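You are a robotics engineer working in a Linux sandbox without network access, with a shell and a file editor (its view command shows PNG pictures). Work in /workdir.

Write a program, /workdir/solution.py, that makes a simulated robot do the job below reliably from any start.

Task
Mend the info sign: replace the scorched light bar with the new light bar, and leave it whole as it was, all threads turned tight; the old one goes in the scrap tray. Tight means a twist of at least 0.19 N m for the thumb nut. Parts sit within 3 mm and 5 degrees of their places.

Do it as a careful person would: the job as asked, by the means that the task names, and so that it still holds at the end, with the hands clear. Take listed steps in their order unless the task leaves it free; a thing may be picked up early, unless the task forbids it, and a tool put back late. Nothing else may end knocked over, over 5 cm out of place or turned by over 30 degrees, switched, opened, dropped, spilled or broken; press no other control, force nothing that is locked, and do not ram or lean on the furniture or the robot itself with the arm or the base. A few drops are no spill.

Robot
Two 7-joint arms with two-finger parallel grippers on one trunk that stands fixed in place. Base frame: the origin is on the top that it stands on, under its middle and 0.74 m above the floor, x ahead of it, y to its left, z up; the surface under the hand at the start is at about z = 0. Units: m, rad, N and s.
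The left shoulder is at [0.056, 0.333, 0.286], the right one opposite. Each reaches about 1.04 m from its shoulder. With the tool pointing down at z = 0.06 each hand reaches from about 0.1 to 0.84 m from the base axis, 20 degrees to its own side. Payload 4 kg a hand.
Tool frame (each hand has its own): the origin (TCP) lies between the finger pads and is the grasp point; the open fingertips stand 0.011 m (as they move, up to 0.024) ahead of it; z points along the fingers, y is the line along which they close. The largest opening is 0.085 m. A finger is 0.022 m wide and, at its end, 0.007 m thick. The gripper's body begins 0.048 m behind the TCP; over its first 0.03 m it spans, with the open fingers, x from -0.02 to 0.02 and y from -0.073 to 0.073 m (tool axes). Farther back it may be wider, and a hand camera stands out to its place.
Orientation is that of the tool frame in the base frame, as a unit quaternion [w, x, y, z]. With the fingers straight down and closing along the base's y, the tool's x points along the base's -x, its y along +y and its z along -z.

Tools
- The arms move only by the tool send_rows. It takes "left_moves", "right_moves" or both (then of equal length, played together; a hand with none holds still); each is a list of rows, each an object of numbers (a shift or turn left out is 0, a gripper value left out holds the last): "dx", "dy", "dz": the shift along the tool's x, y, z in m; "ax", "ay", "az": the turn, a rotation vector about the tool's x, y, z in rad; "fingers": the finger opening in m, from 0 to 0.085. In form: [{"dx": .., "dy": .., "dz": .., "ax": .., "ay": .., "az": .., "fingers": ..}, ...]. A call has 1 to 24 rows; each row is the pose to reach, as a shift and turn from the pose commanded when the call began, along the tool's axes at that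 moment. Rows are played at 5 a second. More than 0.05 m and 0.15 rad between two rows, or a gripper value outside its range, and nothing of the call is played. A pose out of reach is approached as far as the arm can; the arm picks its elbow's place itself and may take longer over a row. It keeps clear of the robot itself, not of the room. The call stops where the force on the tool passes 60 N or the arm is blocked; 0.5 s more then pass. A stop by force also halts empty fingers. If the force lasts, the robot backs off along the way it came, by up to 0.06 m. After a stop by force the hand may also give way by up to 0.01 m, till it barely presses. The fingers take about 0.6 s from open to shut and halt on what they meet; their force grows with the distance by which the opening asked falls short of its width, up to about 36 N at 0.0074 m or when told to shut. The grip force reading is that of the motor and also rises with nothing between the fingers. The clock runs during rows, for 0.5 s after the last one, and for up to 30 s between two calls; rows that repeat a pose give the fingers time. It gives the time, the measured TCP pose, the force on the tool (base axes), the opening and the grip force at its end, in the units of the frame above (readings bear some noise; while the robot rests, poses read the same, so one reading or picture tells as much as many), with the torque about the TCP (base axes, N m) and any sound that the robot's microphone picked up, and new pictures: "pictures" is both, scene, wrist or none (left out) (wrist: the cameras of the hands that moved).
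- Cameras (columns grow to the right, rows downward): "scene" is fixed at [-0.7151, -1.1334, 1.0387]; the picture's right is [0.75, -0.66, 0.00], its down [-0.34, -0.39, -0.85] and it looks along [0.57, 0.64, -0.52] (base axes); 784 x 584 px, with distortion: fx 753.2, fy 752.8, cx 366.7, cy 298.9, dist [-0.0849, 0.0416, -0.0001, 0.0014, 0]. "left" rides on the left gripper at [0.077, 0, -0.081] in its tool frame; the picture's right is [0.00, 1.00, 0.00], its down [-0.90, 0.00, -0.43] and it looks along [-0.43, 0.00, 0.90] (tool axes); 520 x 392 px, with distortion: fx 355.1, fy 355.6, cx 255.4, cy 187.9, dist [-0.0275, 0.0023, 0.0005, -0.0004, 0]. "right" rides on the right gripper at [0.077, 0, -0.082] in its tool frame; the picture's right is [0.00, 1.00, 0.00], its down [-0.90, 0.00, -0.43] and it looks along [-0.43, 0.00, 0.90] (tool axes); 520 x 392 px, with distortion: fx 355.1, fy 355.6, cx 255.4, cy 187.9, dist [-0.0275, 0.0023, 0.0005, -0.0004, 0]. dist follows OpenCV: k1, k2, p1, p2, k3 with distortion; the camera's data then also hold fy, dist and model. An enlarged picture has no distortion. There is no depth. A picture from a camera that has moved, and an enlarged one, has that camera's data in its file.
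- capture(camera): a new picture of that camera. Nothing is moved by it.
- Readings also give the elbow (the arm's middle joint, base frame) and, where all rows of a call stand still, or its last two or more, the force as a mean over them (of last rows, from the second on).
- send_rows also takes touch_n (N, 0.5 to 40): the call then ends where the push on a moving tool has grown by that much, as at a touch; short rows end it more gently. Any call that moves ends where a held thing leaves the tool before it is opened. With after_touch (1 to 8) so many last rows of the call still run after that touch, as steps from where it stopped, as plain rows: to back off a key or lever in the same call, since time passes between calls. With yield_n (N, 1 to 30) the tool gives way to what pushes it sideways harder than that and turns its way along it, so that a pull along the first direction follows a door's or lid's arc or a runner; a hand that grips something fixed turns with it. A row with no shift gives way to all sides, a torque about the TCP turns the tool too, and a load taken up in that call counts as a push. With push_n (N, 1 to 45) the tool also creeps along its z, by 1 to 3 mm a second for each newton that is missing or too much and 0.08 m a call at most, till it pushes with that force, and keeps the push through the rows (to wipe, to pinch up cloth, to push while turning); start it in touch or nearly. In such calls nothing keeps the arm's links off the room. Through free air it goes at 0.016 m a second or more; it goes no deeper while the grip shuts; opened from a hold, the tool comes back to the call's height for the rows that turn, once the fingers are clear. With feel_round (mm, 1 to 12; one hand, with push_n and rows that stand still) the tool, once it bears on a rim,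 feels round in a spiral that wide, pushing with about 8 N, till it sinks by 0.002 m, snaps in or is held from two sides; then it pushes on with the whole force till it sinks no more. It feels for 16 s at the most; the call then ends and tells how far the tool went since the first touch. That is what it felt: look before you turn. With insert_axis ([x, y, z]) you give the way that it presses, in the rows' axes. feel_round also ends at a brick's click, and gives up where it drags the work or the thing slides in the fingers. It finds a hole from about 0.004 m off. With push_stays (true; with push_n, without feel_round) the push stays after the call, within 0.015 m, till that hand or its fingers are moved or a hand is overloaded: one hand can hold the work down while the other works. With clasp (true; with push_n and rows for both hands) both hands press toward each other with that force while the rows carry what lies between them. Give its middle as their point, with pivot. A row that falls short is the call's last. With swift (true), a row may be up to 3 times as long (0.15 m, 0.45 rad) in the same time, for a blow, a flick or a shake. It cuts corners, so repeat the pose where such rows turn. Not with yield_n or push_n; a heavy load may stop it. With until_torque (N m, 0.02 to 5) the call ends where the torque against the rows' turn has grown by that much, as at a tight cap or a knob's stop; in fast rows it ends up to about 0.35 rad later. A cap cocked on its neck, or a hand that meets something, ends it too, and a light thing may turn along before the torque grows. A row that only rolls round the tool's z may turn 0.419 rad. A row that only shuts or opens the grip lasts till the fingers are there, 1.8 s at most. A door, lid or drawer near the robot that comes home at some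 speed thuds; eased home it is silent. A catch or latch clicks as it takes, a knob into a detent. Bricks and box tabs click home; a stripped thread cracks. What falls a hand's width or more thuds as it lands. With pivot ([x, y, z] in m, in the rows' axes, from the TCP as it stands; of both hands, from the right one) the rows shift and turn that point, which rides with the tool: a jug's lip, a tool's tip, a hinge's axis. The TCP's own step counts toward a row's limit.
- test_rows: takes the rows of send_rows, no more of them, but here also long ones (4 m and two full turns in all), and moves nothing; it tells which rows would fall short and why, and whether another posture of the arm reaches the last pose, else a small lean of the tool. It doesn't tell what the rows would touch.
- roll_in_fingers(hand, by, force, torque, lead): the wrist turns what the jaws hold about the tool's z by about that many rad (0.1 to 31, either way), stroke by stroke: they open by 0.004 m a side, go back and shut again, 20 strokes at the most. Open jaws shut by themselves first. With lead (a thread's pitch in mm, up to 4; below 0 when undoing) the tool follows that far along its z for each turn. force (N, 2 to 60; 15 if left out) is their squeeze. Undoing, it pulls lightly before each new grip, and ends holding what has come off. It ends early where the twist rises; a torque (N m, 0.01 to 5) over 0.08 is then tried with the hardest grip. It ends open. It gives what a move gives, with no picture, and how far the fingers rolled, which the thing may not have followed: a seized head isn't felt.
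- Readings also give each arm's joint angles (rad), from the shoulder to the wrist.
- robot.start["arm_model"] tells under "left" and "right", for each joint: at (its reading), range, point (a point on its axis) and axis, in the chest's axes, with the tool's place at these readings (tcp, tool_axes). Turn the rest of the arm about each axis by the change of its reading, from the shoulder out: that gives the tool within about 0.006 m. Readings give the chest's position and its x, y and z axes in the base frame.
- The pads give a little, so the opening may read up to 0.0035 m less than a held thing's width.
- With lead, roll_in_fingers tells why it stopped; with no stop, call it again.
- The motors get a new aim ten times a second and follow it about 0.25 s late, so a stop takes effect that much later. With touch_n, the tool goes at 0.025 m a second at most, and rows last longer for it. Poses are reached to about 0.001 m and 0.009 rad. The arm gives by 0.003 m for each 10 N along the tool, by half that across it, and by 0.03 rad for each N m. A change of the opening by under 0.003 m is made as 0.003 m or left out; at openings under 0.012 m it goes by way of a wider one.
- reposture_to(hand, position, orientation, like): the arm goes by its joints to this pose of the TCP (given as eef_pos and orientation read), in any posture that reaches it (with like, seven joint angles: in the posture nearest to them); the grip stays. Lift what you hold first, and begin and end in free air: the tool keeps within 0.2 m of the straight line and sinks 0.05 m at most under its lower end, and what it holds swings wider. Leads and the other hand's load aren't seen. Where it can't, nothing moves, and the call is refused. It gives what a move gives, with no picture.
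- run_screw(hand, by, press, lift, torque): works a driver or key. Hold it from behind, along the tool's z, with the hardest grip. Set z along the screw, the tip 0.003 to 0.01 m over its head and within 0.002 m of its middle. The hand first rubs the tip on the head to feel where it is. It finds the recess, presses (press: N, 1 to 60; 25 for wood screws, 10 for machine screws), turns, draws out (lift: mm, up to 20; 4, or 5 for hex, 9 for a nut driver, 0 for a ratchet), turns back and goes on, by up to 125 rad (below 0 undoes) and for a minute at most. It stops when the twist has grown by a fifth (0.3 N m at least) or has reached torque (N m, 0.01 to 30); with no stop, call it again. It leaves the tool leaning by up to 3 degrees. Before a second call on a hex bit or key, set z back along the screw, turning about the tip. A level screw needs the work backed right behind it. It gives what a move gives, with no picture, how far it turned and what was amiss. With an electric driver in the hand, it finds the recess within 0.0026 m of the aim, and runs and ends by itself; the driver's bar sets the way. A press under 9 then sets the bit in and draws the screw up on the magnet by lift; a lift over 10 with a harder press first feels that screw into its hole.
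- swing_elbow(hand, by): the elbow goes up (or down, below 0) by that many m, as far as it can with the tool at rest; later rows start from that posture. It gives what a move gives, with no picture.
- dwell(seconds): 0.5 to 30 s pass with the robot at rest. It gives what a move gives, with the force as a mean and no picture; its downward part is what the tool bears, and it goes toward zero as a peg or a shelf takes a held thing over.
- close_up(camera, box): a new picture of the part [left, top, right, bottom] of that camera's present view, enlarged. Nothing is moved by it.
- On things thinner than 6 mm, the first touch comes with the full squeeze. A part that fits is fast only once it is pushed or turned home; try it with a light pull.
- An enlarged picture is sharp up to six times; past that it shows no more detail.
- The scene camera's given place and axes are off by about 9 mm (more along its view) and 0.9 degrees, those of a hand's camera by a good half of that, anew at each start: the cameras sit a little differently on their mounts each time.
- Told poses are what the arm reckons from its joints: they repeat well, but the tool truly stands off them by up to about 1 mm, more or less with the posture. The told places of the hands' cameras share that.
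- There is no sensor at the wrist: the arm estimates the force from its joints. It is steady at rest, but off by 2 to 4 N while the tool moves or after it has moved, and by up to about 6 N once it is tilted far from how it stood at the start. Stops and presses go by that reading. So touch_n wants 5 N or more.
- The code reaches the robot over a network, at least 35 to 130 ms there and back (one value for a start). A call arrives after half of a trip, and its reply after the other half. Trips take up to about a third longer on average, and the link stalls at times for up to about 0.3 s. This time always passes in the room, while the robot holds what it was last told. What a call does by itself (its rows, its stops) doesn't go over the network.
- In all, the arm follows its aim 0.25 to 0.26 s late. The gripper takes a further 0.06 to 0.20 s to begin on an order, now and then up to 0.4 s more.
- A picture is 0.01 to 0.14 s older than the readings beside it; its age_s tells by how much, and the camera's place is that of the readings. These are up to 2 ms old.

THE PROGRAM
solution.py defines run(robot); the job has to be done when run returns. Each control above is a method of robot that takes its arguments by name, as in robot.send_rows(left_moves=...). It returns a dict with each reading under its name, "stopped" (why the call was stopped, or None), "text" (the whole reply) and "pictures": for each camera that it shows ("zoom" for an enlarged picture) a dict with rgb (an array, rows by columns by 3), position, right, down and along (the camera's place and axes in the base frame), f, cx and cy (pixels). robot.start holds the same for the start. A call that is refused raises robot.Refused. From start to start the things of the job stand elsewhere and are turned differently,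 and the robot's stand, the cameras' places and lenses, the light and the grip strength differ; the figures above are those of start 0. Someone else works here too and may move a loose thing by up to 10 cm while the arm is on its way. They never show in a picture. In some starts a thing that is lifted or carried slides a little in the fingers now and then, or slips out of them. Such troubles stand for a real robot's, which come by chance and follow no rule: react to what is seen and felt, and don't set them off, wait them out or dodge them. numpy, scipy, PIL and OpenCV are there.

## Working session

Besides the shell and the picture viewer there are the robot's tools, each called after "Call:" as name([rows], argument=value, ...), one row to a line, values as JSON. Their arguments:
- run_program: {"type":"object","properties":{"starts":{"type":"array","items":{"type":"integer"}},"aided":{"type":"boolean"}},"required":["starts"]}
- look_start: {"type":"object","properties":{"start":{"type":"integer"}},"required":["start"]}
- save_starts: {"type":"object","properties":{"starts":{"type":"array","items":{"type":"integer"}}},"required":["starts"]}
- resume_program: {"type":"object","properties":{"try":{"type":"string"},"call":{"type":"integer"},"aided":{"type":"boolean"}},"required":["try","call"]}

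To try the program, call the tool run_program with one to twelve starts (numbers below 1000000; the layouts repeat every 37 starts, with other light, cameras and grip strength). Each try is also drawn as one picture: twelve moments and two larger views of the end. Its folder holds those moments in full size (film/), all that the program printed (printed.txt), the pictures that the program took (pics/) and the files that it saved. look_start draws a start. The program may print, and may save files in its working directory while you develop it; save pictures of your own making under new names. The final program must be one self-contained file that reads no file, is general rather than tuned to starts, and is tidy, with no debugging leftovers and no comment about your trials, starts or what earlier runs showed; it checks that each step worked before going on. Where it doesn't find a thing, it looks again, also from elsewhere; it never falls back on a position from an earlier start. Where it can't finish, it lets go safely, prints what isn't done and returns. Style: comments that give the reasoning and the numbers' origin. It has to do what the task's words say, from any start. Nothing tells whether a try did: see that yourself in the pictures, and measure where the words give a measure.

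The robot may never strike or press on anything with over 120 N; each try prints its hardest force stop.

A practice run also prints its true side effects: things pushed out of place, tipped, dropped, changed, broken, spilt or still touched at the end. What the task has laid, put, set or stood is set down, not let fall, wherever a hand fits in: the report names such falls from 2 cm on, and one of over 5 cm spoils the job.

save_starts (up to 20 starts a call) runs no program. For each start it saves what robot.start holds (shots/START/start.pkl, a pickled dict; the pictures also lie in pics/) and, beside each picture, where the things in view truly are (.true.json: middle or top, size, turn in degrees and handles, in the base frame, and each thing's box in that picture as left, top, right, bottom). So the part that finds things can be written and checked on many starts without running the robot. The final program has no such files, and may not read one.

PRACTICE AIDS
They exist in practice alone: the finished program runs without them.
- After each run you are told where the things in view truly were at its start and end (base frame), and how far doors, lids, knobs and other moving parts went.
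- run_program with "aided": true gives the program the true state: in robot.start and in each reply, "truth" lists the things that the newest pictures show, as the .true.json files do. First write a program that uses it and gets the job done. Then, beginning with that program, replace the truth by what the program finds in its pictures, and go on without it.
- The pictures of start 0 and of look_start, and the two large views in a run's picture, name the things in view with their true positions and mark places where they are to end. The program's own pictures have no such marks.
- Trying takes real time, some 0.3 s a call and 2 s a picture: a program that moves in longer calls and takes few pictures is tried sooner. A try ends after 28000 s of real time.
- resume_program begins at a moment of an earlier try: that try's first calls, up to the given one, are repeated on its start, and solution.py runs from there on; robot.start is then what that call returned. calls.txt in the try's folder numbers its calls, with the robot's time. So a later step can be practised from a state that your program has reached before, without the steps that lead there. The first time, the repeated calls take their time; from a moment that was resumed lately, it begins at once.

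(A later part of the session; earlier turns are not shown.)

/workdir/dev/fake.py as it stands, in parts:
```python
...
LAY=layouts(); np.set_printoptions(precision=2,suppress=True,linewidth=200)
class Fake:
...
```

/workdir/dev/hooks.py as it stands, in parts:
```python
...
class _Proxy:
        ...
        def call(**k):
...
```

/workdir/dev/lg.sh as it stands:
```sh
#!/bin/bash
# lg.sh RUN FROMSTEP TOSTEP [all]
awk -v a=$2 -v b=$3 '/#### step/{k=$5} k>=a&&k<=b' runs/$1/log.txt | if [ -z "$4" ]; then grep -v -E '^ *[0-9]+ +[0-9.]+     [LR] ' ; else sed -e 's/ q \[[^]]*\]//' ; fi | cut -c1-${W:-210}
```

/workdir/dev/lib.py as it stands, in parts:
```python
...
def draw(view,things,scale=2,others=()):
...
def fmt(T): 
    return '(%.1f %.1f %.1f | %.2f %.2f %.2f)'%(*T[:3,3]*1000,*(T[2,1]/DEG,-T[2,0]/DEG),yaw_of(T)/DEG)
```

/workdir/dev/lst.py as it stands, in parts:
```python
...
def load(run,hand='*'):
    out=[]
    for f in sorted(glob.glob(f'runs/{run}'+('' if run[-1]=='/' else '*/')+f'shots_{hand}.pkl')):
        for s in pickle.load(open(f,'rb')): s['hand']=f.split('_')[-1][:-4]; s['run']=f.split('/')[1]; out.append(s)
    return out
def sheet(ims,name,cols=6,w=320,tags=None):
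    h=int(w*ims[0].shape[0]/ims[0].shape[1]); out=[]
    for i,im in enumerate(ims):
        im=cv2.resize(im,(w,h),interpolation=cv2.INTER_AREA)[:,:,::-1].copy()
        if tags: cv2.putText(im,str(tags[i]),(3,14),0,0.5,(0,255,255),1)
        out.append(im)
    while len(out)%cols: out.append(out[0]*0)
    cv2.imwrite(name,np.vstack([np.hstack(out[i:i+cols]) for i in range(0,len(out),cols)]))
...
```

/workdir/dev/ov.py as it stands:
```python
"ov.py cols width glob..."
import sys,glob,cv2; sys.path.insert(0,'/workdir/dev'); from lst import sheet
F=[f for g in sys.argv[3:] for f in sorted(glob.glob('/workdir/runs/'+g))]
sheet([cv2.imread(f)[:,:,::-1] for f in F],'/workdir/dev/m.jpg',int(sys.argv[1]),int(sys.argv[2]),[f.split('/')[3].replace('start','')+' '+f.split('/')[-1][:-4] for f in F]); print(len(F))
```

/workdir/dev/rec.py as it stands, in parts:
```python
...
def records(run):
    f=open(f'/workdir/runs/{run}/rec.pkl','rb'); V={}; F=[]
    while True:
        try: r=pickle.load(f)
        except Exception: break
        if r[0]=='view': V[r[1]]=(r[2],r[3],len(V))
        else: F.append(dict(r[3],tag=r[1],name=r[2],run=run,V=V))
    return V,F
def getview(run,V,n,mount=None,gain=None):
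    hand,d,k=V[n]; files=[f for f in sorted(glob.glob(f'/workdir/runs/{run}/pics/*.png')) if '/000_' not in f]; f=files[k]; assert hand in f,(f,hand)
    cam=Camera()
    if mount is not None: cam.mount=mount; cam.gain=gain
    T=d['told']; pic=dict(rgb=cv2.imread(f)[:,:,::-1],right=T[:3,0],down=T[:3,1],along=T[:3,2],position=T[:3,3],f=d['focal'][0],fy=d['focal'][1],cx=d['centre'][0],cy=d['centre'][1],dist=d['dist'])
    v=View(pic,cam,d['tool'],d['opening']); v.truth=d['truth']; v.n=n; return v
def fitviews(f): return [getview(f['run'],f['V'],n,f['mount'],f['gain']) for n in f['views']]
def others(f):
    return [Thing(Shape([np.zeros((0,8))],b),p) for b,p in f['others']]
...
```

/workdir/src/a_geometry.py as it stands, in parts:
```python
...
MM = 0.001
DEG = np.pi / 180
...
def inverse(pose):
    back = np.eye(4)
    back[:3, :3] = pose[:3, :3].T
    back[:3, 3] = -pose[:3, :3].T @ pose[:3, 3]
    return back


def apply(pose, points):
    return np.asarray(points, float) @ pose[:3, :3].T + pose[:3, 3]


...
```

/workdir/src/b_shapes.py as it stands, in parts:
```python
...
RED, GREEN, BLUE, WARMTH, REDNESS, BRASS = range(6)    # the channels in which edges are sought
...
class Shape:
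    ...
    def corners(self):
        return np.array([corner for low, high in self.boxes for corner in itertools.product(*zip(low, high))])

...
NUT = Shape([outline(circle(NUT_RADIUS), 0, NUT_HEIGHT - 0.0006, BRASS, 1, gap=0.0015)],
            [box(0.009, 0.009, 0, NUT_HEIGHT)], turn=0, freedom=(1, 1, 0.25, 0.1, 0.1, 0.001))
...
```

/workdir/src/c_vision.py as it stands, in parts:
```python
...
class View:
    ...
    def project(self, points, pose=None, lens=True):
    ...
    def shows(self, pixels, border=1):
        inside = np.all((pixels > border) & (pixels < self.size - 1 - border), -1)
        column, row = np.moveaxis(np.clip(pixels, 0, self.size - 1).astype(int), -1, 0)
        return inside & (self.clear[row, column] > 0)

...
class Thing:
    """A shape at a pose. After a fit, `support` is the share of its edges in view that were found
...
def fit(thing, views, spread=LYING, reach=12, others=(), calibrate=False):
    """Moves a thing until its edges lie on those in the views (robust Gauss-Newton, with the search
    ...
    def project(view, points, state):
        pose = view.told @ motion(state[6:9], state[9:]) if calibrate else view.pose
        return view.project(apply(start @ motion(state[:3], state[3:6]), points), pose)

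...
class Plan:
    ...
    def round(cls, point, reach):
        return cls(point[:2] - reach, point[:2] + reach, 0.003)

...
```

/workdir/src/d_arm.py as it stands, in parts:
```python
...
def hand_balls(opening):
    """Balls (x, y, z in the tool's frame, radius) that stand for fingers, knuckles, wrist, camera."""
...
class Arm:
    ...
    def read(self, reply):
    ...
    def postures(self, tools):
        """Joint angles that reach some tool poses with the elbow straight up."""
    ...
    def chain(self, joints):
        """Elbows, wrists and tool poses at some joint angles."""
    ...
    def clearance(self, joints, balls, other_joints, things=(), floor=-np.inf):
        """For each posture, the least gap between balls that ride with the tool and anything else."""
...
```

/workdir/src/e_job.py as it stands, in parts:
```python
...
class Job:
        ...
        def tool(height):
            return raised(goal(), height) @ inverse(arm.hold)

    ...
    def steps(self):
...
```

```bash
cd /workdir && cat > dev/pv.py <<'E'
"pv.py cols width RUN:call[,call..] ... -> raw views"
from rec import *
ims=[];lab=[]
for a in sys.argv[3:]:
    run,cs=a.split(':'); V,F=records(run)
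    if '-' in cs: lo,hi=map(int,cs.split('-')); cs=[n for n in V if lo<=n<=hi]
    else: cs=map(int,cs.split(','))
    for n in cs: v=getview(run,V,n); ims.append((v.rgb*255).astype(np.uint8)); lab.append(f'{run} {n}')
sheet(ims,'/workdir/dev/m.jpg',int(sys.argv[1]),int(sys.argv[2]),lab); print(lab)
E
python dev/pv.py 3 640 027_start11:243-290
```

```text
['027_start11 250', '027_start11 253', '027_start11 256', '027_start11 258', '027_start11 260', '027_start11 265', '027_start11 270', '027_start11 272', '027_start11 274', '027_start11 279', '027_start11 281', '027_start11 283', '027_start11 285', '027_start11 287', '027_start11 290']
```

View /workdir/dev/m.jpg

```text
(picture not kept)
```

```bash
cd /workdir && grep -h "check_hold thumb nut" runs/027_start*/log.txt | cut -c1-190 | awk '{print}' | grep -n "" | cut -d: -f2- | head -90; grep -h "measure sign" runs/027_start{0,3}/log.txt | awk '{print $1,$(NF-8),$(NF-9),$(NF-10),$(NF-11)}' | head -0
```

```text
  95  295.7 check_hold thumb nut (446.5 110.4 53.7 | 0.03 0.05 -32.57) d [-0.26  0.15 -0.07 -0.   -0.    0.  ] s0.78 n28 fits 1 TRUE [448. 111.] z54 y99.0 t0
 100  304.4 check_hold thumb nut (458.8 -28.8 84.8 | -0.14 0.03 -135.20) d [-0.25 -1.69  0.02 -0.   -0.    0.  ] s1.00 n37 fits 1 TRUE [461. -30.] z85 y-3.0 t0
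 102  308.1 check_hold thumb nut (460.1 -29.6 11.7 | 0.18 -0.03 -134.73) d [-0.08 -0.18  0.04 -0.   -0.   -0.  ] s1.00 n36 fits 1 TRUE [462. -31.] z12 y-3.0 t0
 144  427.7 check_hold thumb nut (202.7 268.0 53.1 | -0.01 -0.00 -32.52) d [-0.32  2.06 -0.06 -0.   -0.    0.  ] s0.89 n33 fits 1 TRUE [203. 267.] z53 y13.0 t0
 149  436.5 check_hold thumb nut (40.2 170.0 84.8 | -0.06 -0.18 -0.06) d [ 0.3  -0.08 -0.03 -0.   -0.    0.  ] s1.00 n36 fits 1 TRUE [ 40. 169.] z85 y45.0 t0
 151  440.3 check_hold thumb nut (40.0 169.8 11.7 | 0.19 0.22 -0.06) d [ 0.14 -0.17  0.08 -0.   -0.   -0.  ] s1.00 n37 fits 1 TRUE [ 40. 169.] z12 y45.0 t0
 365  717.8 check_hold thumb nut (461.6 -28.2 -0.6 | -0.00 -0.00 -134.73) d [-1.64  7.54 -0.62 -0.   -0.    0.  ] s1.00 n37 fits 43 TRUE [463. -30.] z0 y-1.0 t1
 369  727.5 check_hold thumb nut (446.2 113.5 89.7 | -0.05 -0.03 -7.54) d [ 0.14  1.18 -0.08 -0.    0.    0.  ] s0.97 n36 fits 1 TRUE [448. 114.] z91 y127.0 t1
 371  729.3 check_hold thumb nut (444.8 111.5 65.2 | -0.05 -0.03 -7.06) d [ 0.55  0.47 -0.05  0.    0.    0.  ] s1.00 n35 fits 1 TRUE [446. 112.] z66 y127.0 t1
 425  867.0 check_hold thumb nut (40.0 171.5 -0.1 | -0.00 -0.00 -0.06) d [ 0.49  0.68 -0.04 -0.   -0.   -0.  ] s0.92 n34 fits 1 TRUE [ 40. 171.] z0 y45.0 t0
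 430  878.2 check_hold thumb nut (201.2 267.5 88.2 | 0.23 8.08 113.42) d [ 3.65 -0.48 -1.52  0.    0.04  0.  ] s1.00 n37 fits 43 TRUE [201. 268.] z90 y159.0 t1
 432  880.4 check_hold thumb nut (201.8 267.1 66.8 | -0.37 0.19 113.78) d [ 0.06 -0.14  0.07  0.   -0.    0.  ] s0.97 n37 fits 1 TRUE [202. 267.] z66 y159.0 t8
  91  292.0 check_hold thumb nut (522.2 14.7 53.5 | 0.07 -0.31 70.47) d [-0.4   0.35  0.   -0.    0.   -0.  ] s0.79 n30 fits 1 TRUE [523.  14.] z54 y-154.0 t1
  96  299.9 check_hold thumb nut (499.9 130.7 84.5 | 0.02 -0.22 -0.28) d [-0.05  0.6  -0.17 -0.   -0.   -0.  ] s0.89 n33 fits 1 TRUE [501. 130.] z85 y136.0 t0
  98  303.7 check_hold thumb nut (499.1 130.6 12.1 | 0.22 0.25 0.29) d [-0.75  0.36 -0.13 -0.   -0.   -0.  ] s0.95 n36 fits 1 TRUE [500. 129.] z12 y136.0 t1
 137  420.9 check_hold thumb nut (425.1 -259.7 52.4 | 0.13 0.06 70.75) d [ 1.03  0.71  0.02 -0.    0.   -0.  ] s0.94 n34 fits 1 TRUE [ 425. -261.] z53 y-152.0 t1
 142  430.2 check_hold thumb nut (619.6 -289.3 84.9 | -0.12 0.05 0.19) d [-0.21  0.95  0.09 -0.    0.    0.  ] s1.00 n37 fits 1 TRUE [ 619. -291.] z85 y137.0 t1
 144  433.8 check_hold thumb nut (620.3 -289.8 11.8 | -0.12 0.05 -0.32) d [-0.14  0.16  0.09  0.    0.    0.  ] s1.00 n37 fits 1 TRUE [ 620. -291.] z12 y135.0 t0
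  91  284.5 check_hold thumb nut (395.4 -152.6 54.3 | -0.05 -0.08 -36.71) d [-0.24 -0.93 -0.01 -0.   -0.   -0.  ] s0.97 n36 fits 1 TRUE [ 397. -153.] z54 y97.0 t0
  96  292.4 check_hold thumb nut (278.2 -270.5 83.3 | -7.91 -0.61 -134.98) d [ 0.44 11.53  0.31  0.01  0.    0.  ] s1.00 n37 fits 43 TRUE [ 281. -271.] z84 y-1.0 t0
  98  296.6 check_hold thumb nut (280.2 -269.9 12.6 | -0.28 -0.26 -135.06) d [-0.07  0.29 -0.03 -0.   -0.    0.  ] s1.00 n37 fits 1 TRUE [ 282. -270.] z11 y-1.0 t8
 136  406.6 check_hold thumb nut (164.4 22.3 54.1 | -0.02 -0.00 -37.26) d [ 0.13 -0.06 -0.02  0.   -0.    0.  ] s0.97 n38 fits 1 TRUE [164.  23.] z54 y99.0 t1
  99  307.7 check_hold thumb nut (241.9 103.8 52.6 | -0.01 0.12 -145.84) d [ 0.76  0.41  0.05 -0.    0.    0.  ] s0.95 n35 fits 1 TRUE [242. 104.] z53 y-14.0 t0
 104  316.2 check_hold thumb nut (239.3 -49.8 84.2 | -0.26 -0.00 -134.91) d [ 0.01 -0.17 -0.14  0.    0.   -0.  ] s1.00 n37 fits 1 TRUE [240. -50.] z85 y-3.0 t0
 106  319.9 check_hold thumb nut (240.7 -50.4 12.7 | 0.25 -0.10 -135.02) d [ 0.08  0.31 -0.05 -0.    0.   -0.  ] s1.00 n39 fits 1 TRUE [241. -50.] z13 y-3.0 t1
 144  433.9 check_hold thumb nut (484.3 264.5 52.5 | 0.01 -0.02 -146.23) d [-0.28  1.32 -0.08 -0.   -0.   -0.  ] s0.92 n35 fits 1 TRUE [484. 265.] z53 y-12.0 t1
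 149  442.6 check_hold thumb nut (420.9 -10.5 84.3 | -0.20 -0.17 89.66) d [-0.67 -0.1  -0.04  0.   -0.   -0.  ] s0.92 n35 fits 1 TRUE [422. -10.] z85 y-136.0 t0
 151  446.4 check_hold thumb nut (419.5 -10.4 12.8 | 0.31 0.08 90.25) d [-0.01 -0.18  0.08  0.   -0.   -0.  ] s0.97 n38 fits 1 TRUE [420. -10.] z14 y-136.0 t1
 329  692.4 check_hold thumb nut (242.2 -50.9 -0.1 | -0.00 0.00 -135.02) d [-0.84  0.94 -0.04 -0.    0.    0.  ] s0.89 n34 fits 1 TRUE [242. -51.] z0 y-2.0 t0
 333  702.4 check_hold thumb nut (244.9 102.5 86.4 | -0.16 -8.04 3.87) d [ 5.8  -0.59  1.07 -0.    0.04  0.  ] s1.00 n39 fits 43 TRUE [243. 102.] z89 y137.0 t0
 335  704.5 check_hold thumb nut (242.9 104.1 66.0 | 0.04 -0.04 4.22) d [-0.2  -0.06  0.01  0.    0.   -0.  ] s0.79 n30 fits 1 TRUE [243. 104.] z67 y137.0 t8
 400  869.4 check_hold thumb nut (420.3 -11.8 -0.0 | -0.00 -0.00 90.25) d [-0.93 -0.4  -0.02  0.   -0.    0.  ] s0.87 n33 fits 1 TRUE [420. -11.] z0 y-135.0 t0
 404  876.4 check_hold thumb nut (481.6 265.1 89.4 | 0.04 -0.14 -166.31) d [ 0.24  0.94 -0.09 -0.    0.   -0.  ] s0.92 n33 fits 1 TRUE [482. 266.] z89 y-32.0 t0
 406  878.1 check_hold thumb nut (484.1 264.8 66.3 | -0.12 -0.12 -166.31) d [ 0.1   0.17 -0.05  0.    0.   -0.  ] s0.86 n30 fits 1 TRUE [484. 266.] z66 y-32.0 t0
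  87  253.8 check_hold thumb nut (390.6 -224.7 52.6 | -0.21 -0.08 -57.30) d [-0.21 -0.41 -0.06  0.   -0.   -0.  ] s0.93 n37 fits 1 TRUE [ 391. -225.] z53 y77.0 t0
  92  264.1 check_hold thumb nut (358.8 -329.8 84.7 | -0.05 -0.20 179.98) d [ 1.14 -0.07  0.1  -0.   -0.   -0.  ] s1.00 n39 fits 1 TRUE [ 360. -330.] z85 y-45.0 t1
  94  267.6 check_hold thumb nut (360.4 -330.0 12.6 | 0.23 0.40 179.87) d [-0.37  0.25  0.09 -0.   -0.   -0.  ] s1.00 n39 fits 1 TRUE [ 361. -330.] z13 y-45.0 t0
 131  378.7 check_hold thumb nut (232.3 17.5 53.4 | -0.09 -0.17 -57.39) d [ 0.11 -1.46  0.06  0.    0.    0.  ] s0.82 n31 fits 1 TRUE [234.  18.] z54 y78.0 t0
  95  287.8 check_hold thumb nut (322.4 -32.0 52.2 | 0.01 0.05 -96.40) d [ 1.01  0.69 -0.15 -0.   -0.   -0.  ] s0.76 n29 fits 1 TRUE [322. -31.] z53 y38.0 t1
 100  295.9 check_hold thumb nut (340.4 -129.2 84.9 | -0.09 -0.24 -179.94) d [-0.68 -0.62  0.21  0.   -0.    0.  ] s1.00 n38 fits 1 TRUE [ 340. -130.] z85 y-46.0 t1
 102  299.5 check_hold thumb nut (341.0 -129.9 12.6 | 0.12 0.18 -179.94) d [-0.3  -0.53  0.17  0.   -0.    0.  ] s0.95 n35 fits 1 TRUE [ 341. -131.] z13 y-46.0 t1
 140  417.0 check_hold thumb nut (354.6 257.0 52.6 | 0.01 -0.02 -96.42) d [-0.68  0.51 -0.95 -0.   -0.   -0.  ] s1.00 n39 fits 43 TRUE [353. 257.] z54 y37.0 t0
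 145  426.5 check_hold thumb nut (260.8 330.2 84.2 | 0.01 -0.02 -90.11) d [ 0.44  0.46 -0.08  0.    0.    0.  ] s1.00 n39 fits 1 TRUE [259. 330.] z86 y44.0 t0
 147  430.0 check_hold thumb nut (259.3 329.2 12.0 | 0.01 -0.02 -90.11) d [ 0.35 -0.41 -0.06  0.    0.    0.  ] s0.98 n40 fits 1 TRUE [258. 329.] z14 y44.0 t0
 331  682.5 check_hold thumb nut (341.7 -129.8 -0.1 | -0.00 -0.00 -179.94) d [-0.43  0.25 -0.1  -0.   -0.   -0.  ] s0.94 n33 fits 1 TRUE [ 341. -130.] z0 y-45.0 t0
 335  687.5 check_hold thumb nut (322.4 -30.7 90.2 | 0.21 -0.02 148.40) d [ 0.06 -0.    0.05  0.    0.    0.  ] s1.00 n37 fits 1 TRUE [322. -31.] z90 y-77.0 t0
 337  689.1 check_hold thumb nut (322.7 -30.5 66.1 | 0.21 -0.02 148.40) d [-0.08  0.3  -0.06 -0.   -0.    0.  ] s1.00 n35 fits 1 TRUE [322. -31.] z66 y-77.0 t0
 390  819.0 check_hold thumb nut (259.3 329.9 -0.2 | -0.00 0.00 -90.11) d [-0.37  0.47 -0.14 -0.    0.   -0.  ] s0.95 n35 fits 1 TRUE [259. 330.] z0 y44.0 t0
 394  827.1 check_hold thumb nut (354.4 258.9 89.7 | 0.01 -0.15 0.37) d [ 0.5  -0.08 -0.07  0.    0.   -0.  ] s0.89 n33 fits 1 TRUE [354. 259.] z90 y135.0 t0
 396  828.7 check_hold thumb nut (354.2 258.9 65.2 | -0.21 0.43 0.37) d [ 0.37  0.29 -0.07 -0.   -0.   -0.  ] s0.84 n32 fits 1 TRUE [354. 259.] z65 y135.0 t0
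```

```bash
cd /workdir && python dev/ov.py 3 640 '027_start0/ov/0365_check*' '027_start3/ov/0140_check*' '027_start17/ov/0096_check*' '027_start20/ov/0333_check*' '027_start0/ov/036[6-9]_check*' '027_start3/ov/014[1-4]_check*'
```

```text
5
```

View /workdir/dev/m.jpg

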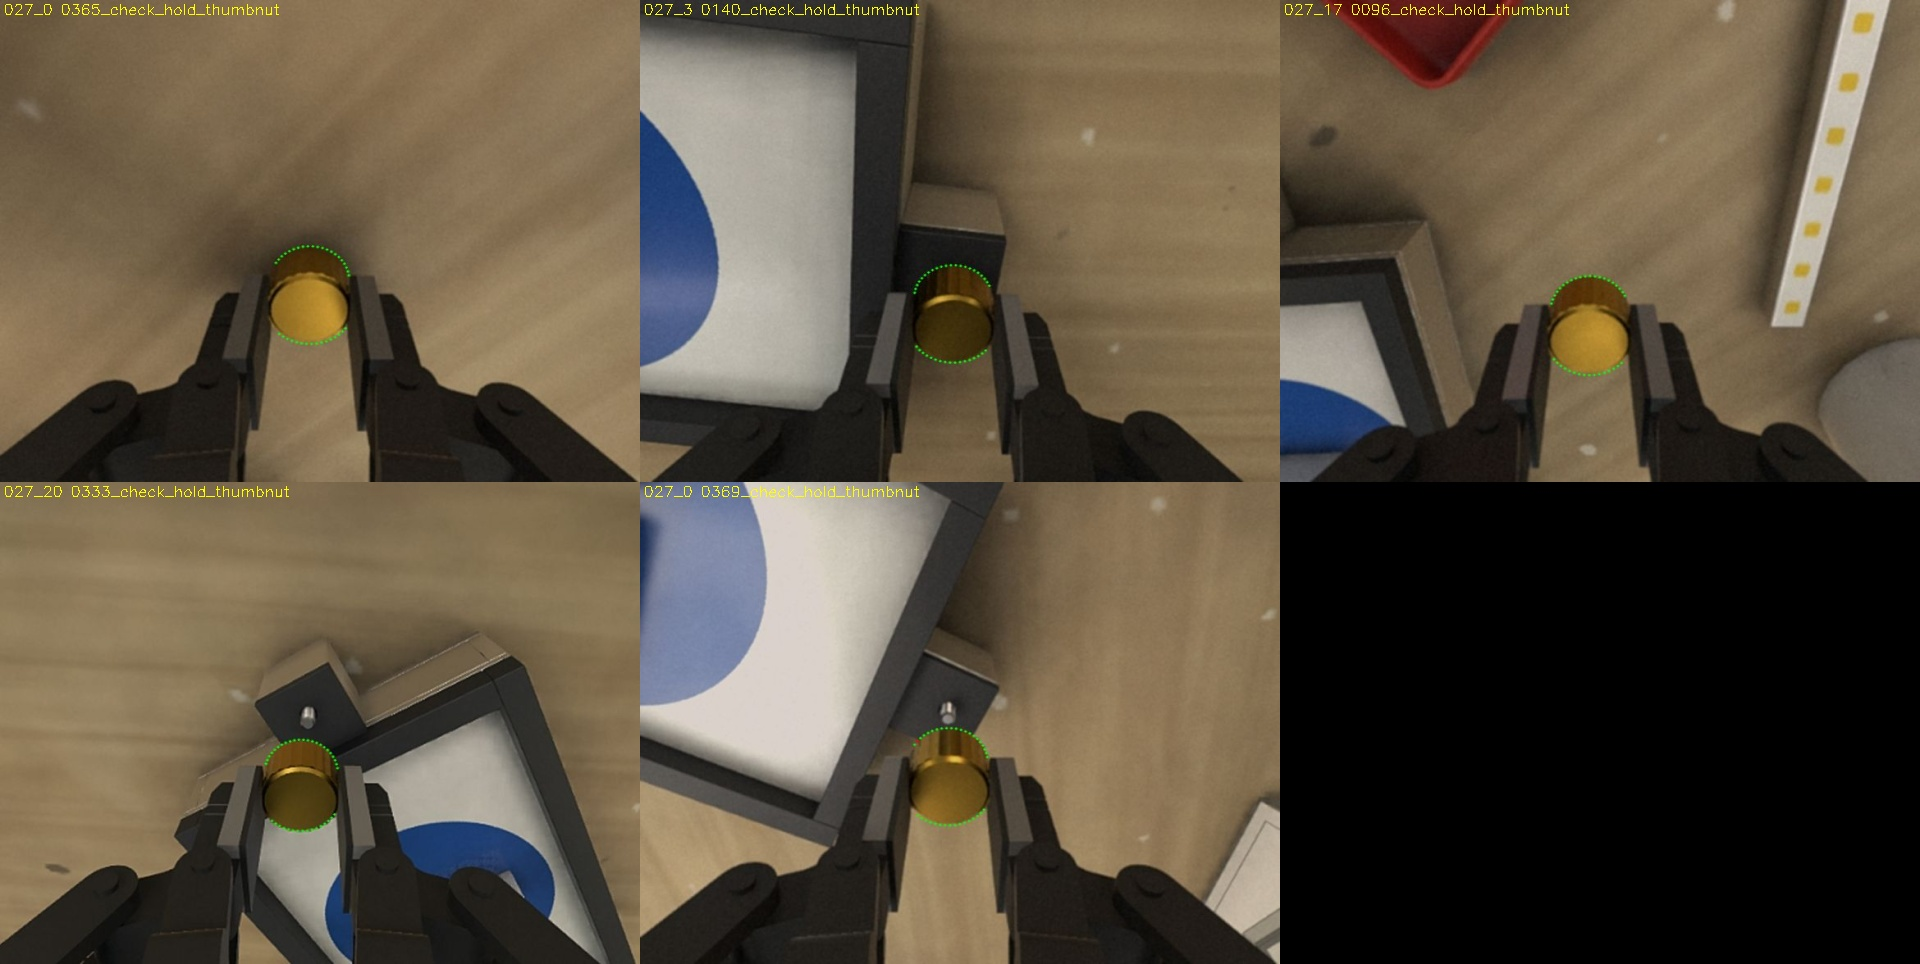

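```bash
cd /workdir && cat > dev/t12.py <<'E'
from rec import *
ims=[]
for run,n in (('027_start0',365),('027_start0',430),('027_start17',96),('027_start20',333),('027_start0',95),('027_start3',95)):
    V,F=records(run); F=[f for f in F if f['name']=='thumb nut']
    i=[k for k,f in enumerate(F) if f['views']==[n]][0]; f=F[i]; p=F[i-1]; v=fitviews(f)[0]
    start=p['pose'] if p['tag']=='measure' else v.tool@inverse(V[p['views'][0]][1]['tool'])@p['pose']
    if n==95: start=f['start']
    hold=inverse(v.tool)@start; axes=abs(hold[:3,:3].T).round()
    spread=np.r_[axes@(3*MM,.5*MM,1.5*MM),axes@(.5*DEG,1.5*DEG,.5*DEG)]
    t=fit(Thing(NUT,start),[v],spread,others=others(f)); print(run,n,'start',hold[:3,3]*1000,'fit',(inverse(v.tool)@t.pose)[:3,3]*1000,'final',(inverse(v.tool)@f['pose'])[:3,3]*1000,t.support,spread*1000)
    for th in (Thing(NUT,start),t): ims.append(draw(v,[th],3)[450:1000,500:1050])
    ims.append(cv2.resize(np.clip(v.channels[BRASS]*1000+120,0,255).astype(np.uint8),None,fx=3,fy=3)[450:1000,500:1050,None].repeat(3,2))
sheet(ims,'/workdir/dev/m.jpg',6,320,['']*len(ims))
E
python dev/t12.py
```

```text
027_start0 365 start [ 0.19  0.7  34.01] fit [ 0.24 -0.03 33.97] final [-0.27 -0.92 34.63] 0.5945945945945946 [ 0.5   3.    1.5  26.18  8.73  8.73]
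027_start0 430 start [ 0.15 -0.67 33.45] fit [ 1.09 -0.85 33.5 ] final [-1.1  -0.21 35.16] 0.5675675675675675 [ 3.    0.5   1.5   8.73 26.18  8.73]
027_start17 96 start [-0.24 -0.55 33.17] fit [ 0.22  0.2  33.16] final [-1.46  0.71 34.12] 0.7297297297297297 [ 0.5   3.    1.5  26.18  8.73  8.73]
027_start20 333 start [ 0.89  0.1  33.47] fit [ 1.33  0.2  33.53] final [-1.38 -0.46 36.4 ] 0.631578947368421 [ 3.    0.5   1.5   8.73 26.18  8.73]
027_start0 95 start [ 0.32 -0.06 33.19] fit [ 0.56 -0.23 33.26] final [ 0.56 -0.23 33.26] 0.7777777777777778 [ 0.5   3.    1.5  26.18  8.73  8.73]
027_start3 95 start [ 0.61 -0.67 34.21] fit [ 0.    0.4  34.37] final [ 0.    0.4  34.37] 0.7631578947368421 [ 3.    0.5   1.5   8.73 26.18  8.73]
```

View /workdir/dev/m.jpg

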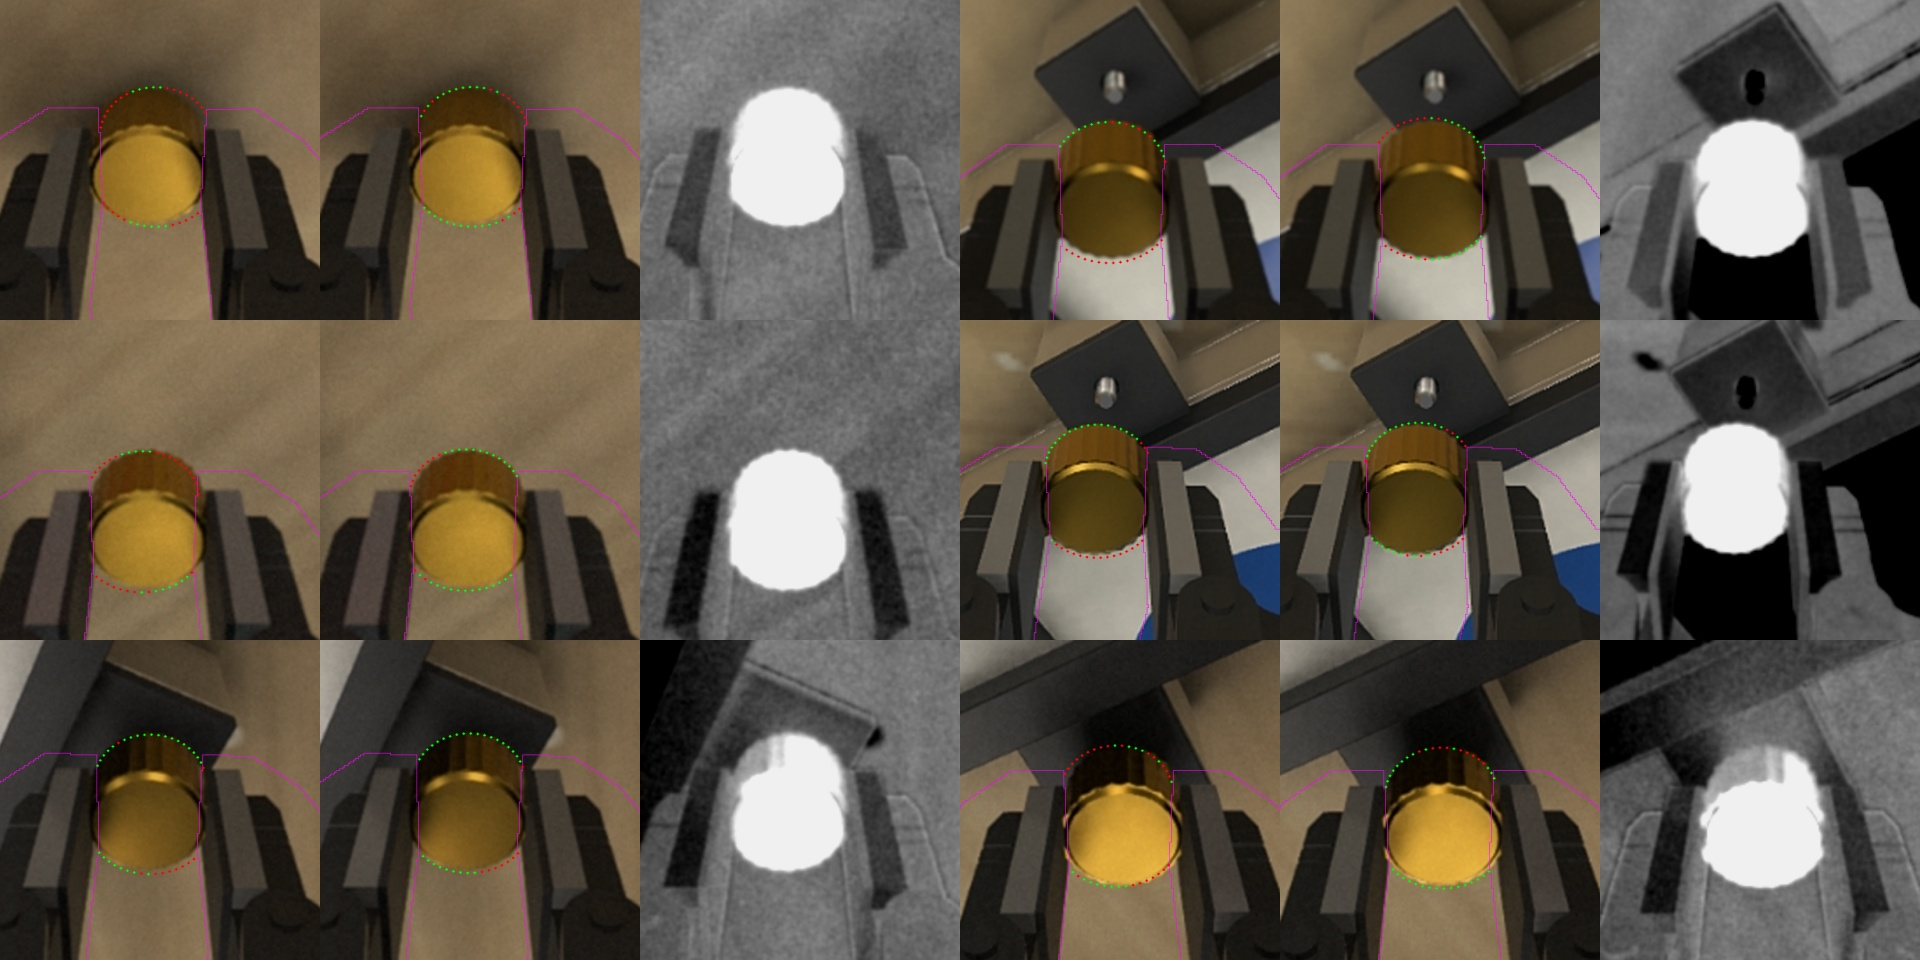

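```bash
cd /workdir && cat > dev/t13.py <<'E'
from rec import *
run='027_start17'; V,F=records(run); ims=[]; lab=[]
for n in V:
    if n<160: continue
    v=getview(run,V,n); p=v.project(np.array([0.34,0.167,0.012]))
    if v.shows(p,25): 
        x,y=p.astype(int); ims.append(cv2.resize((v.rgb[max(y-40,0):y+40,max(x-40,0):x+40]*255).astype(np.uint8),(320,320),interpolation=cv2.INTER_CUBIC)); lab.append(str(n))
        print(n,[ (t['centre'],t['tilt'],t['yaw']) for t in v.truth if 'nut' in t['name']])
sheet(ims,'/workdir/dev/m.jpg',6,320,lab)
E
python dev/t13.py; W=200 dev/lg.sh 027_start17 3 4 | cut -c1-260 | tail -42
```

```text
197 [([0.34, 0.167, 0.013], 0, -141.0), ([0.282, -0.27, 0.008], 0, 0.0)]
 105  303.4 == plan_strokes thumb nut
 105  303.4    plan_strokes = right -4.2148 -0.2148
 105  303.4 == close_in right thumb nut 
 110  318.9 measure sign (280.4 -65.6 0.2 | -0.02 -0.00 -37.03) d [ 0.59  0.69  0.17 -0.02 -0.   -0.58] s0.99 n139 fits 1 TRUE [281. -65.] z0 y-37.0 t0
 110  318.9 measure thumb nut (164.4 22.2 45.2 | 0.00 -0.00 -37.03) d [-0.4   0.2   0.01  0.   -0.    0.  ] s0.94 n49 fits 1 TRUE [165.  22.] z45 y-37.0 t0
 112  320.1 measure thumb nut (164.6 22.1 45.1 | 0.00 -0.00 -37.03) d [ 0.16  0.04 -0.03  0.   -0.    0.  ] s0.96 n100 fits 1 TRUE [165.  22.] z45 y-37.0 t0
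 134  405.6 == is_loose right
 135  406.6    is_loose = 1.0
 135  406.6 == lift right thumb nut
 136  406.6 check_hold thumb nut (164.4 22.3 54.1 | -0.02 -0.00 -37.26) d [ 0.13 -0.06 -0.02  0.   -0.    0.  ] s0.97 n38 fits 1 TRUE [164.  23.] z54 y99.0 t1
 137  407.9 == park_load right
 137  407.9 == put_down right 
 137  407.9 == lower right  
 139  409.6 TROUBLE the thumb nut slipped out of the fingers
 141  411.9 == find thumb nut
 145  421.0 == identify thumb nut   
 145  421.0 candidates (-50.8 -0.6 -0.0 | 0.00 0.00 0.00) s0.31 n16 (314.1 -79.5 0.0 | -0.00 0.00 0.00) s0.52 n27 (285.3 -118.7 0.0 | 0.00 -0.00 0.00) s0.48 n25 (-84.4 -39.7 0.0 | 0.00 0.00 -0.00) s0.
 145  421.0 candidates (170.2 16.9 40.0 | 0.00 0.00 0.00) s1.00 n52 (305.0 -36.8 40.0 | -0.00 -0.00 -0.00) s0.73 n38 (283.6 -60.9 40.0 | 0.00 0.00 -0.00) s0.67 n35 (258.9 -93.2 40.0 | 0.00 -0.00 0.00)
 149  433.2 close thumb nut (164.1 21.5 53.2 | 0.05 -0.07 0.00) d [-6.16  4.53 13.23  0.05 -0.07  0.  ] s0.94 n98 fits 1 TRUE [164.  22.] z51 y97.0 t0
 149  433.2 == unscrew thumb nut
 149  433.2 == take_out thumb nut
 149  433.2 #### step 4 cpu 13
 149  433.2 == take_out frame
 149  433.2 == choose frame  
 149  433.2    choose = 1.846 left (-45.0 -78.5 26.5 | 0.00 -0.00 0.00) (380.0 290.0 0.0 | 0.00 -0.00 60.00)
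 149  433.2 == close_in left frame 
 154  451.6 measure sign (278.9 -65.1 0.2 | 0.06 -0.02 -36.74) d [-1.42 -0.5   0.17  0.06 -0.02  0.29] s0.98 n408 fits 1 TRUE [280. -65.] z0 y-37.0 t0
 154  451.6 measure frame (278.9 -65.2 40.2 | 0.05 -0.00 -36.74) d [ 0.02  0.01  0.06  0.05 -0.   -0.  ] s0.96 n296 fits 1 TRUE [280. -65.] z40 y-37.0 t0
 156  452.9 measure frame (278.8 -65.1 40.3 | 0.05 -0.02 -36.75) d [-0.1  -0.02  0.08  0.05 -0.02 -0.01] s0.97 n421 fits 1 TRUE [280. -65.] z40 y-37.0 t0
 159  457.6 == lift left frame
 160  457.6 check_hold frame (278.3 -65.6 40.3 | 0.14 -0.42 -36.68) d [-0.13 -0.67  0.04  0.09 -0.4   0.08] s0.97 n70 fits 1 TRUE [280. -66.] z40 y-37.0 t0
 161  459.1 TROUBLE something is in the way of the left hand
 161  459.1 == park_load left
 161  459.1 == put_down left 
 161  459.1 == lower left  
 164  464.0 check_hold frame (338.9 309.9 85.0 | -0.07 -1.29 89.92) d [-0.24  1.92 -1.33 -0.31 -1.02 -0.04] s0.96 n67 fits 1 TRUE [340. 311.] z80 y90.0 t2
 166  467.6 check_hold frame (339.7 310.1 11.5 | -0.06 0.95 90.18) d [-0.28 -0.46  0.59  0.02  0.62  0.17] s0.91 n63 fits 1 TRUE [341. 311.] z10 y90.0 t1
 167  470.2    lower = -0.0011
 167  470.2 == let_go left
 173  474.4    let_go =  
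 173  474.4 measure frame (340.6 309.7 0.0 | -0.02 0.04 90.09) d [ 0.58 -0.5   0.01 -0.03  0.04  0.07] s0.96 n406 fits 1 TRUE [342. 311.] z0 y90.0 t0
 173  474.4 == take_out frame
```

```bash
cd /workdir && cat > dev/t14.py <<'E'
import re
src=open('/workdir/dev/fake.py').read().split("for st in (map")[0]
import sys; sys.path.insert(0,'/workdir/dev'); exec(src)
_r2=Arm.route
def route(s,g):
    r=_r2(s,g)
    if s.load and len(r)>2:
        J=np.linspace(s.joints,s.postures(g)[0],12); T=s.chain(J)[2]
        c=apply(s.hold,s.load.shape.corners()); balls=np.r_[hand_balls(s.opening),np.c_[c,np.zeros(len(c))]]
        print(' ',s.load.name,s.name,fmt(s.pose),fmt(g),'via z',[round(s.chain(j)[2][0][2,3],2) for j in r[1:-1]])
        print('     low',np.array([apply(t,c)[:,2].min()*1000 for t in T]).round(),'gap',(1000*s.clearance(J,balls,s.other.joints)).round())
    return r
Arm.route=route
for st in (0,3,17,25):
    r=Fake(LAY[st][0]); j=J(r); j.r=r; r.job=j; j.truth=LAY[st][1]; j.st=st; print(st)
    for name,step in j.steps(): step()
E
python dev/t14.py
```

```text
0
3
17
25
```

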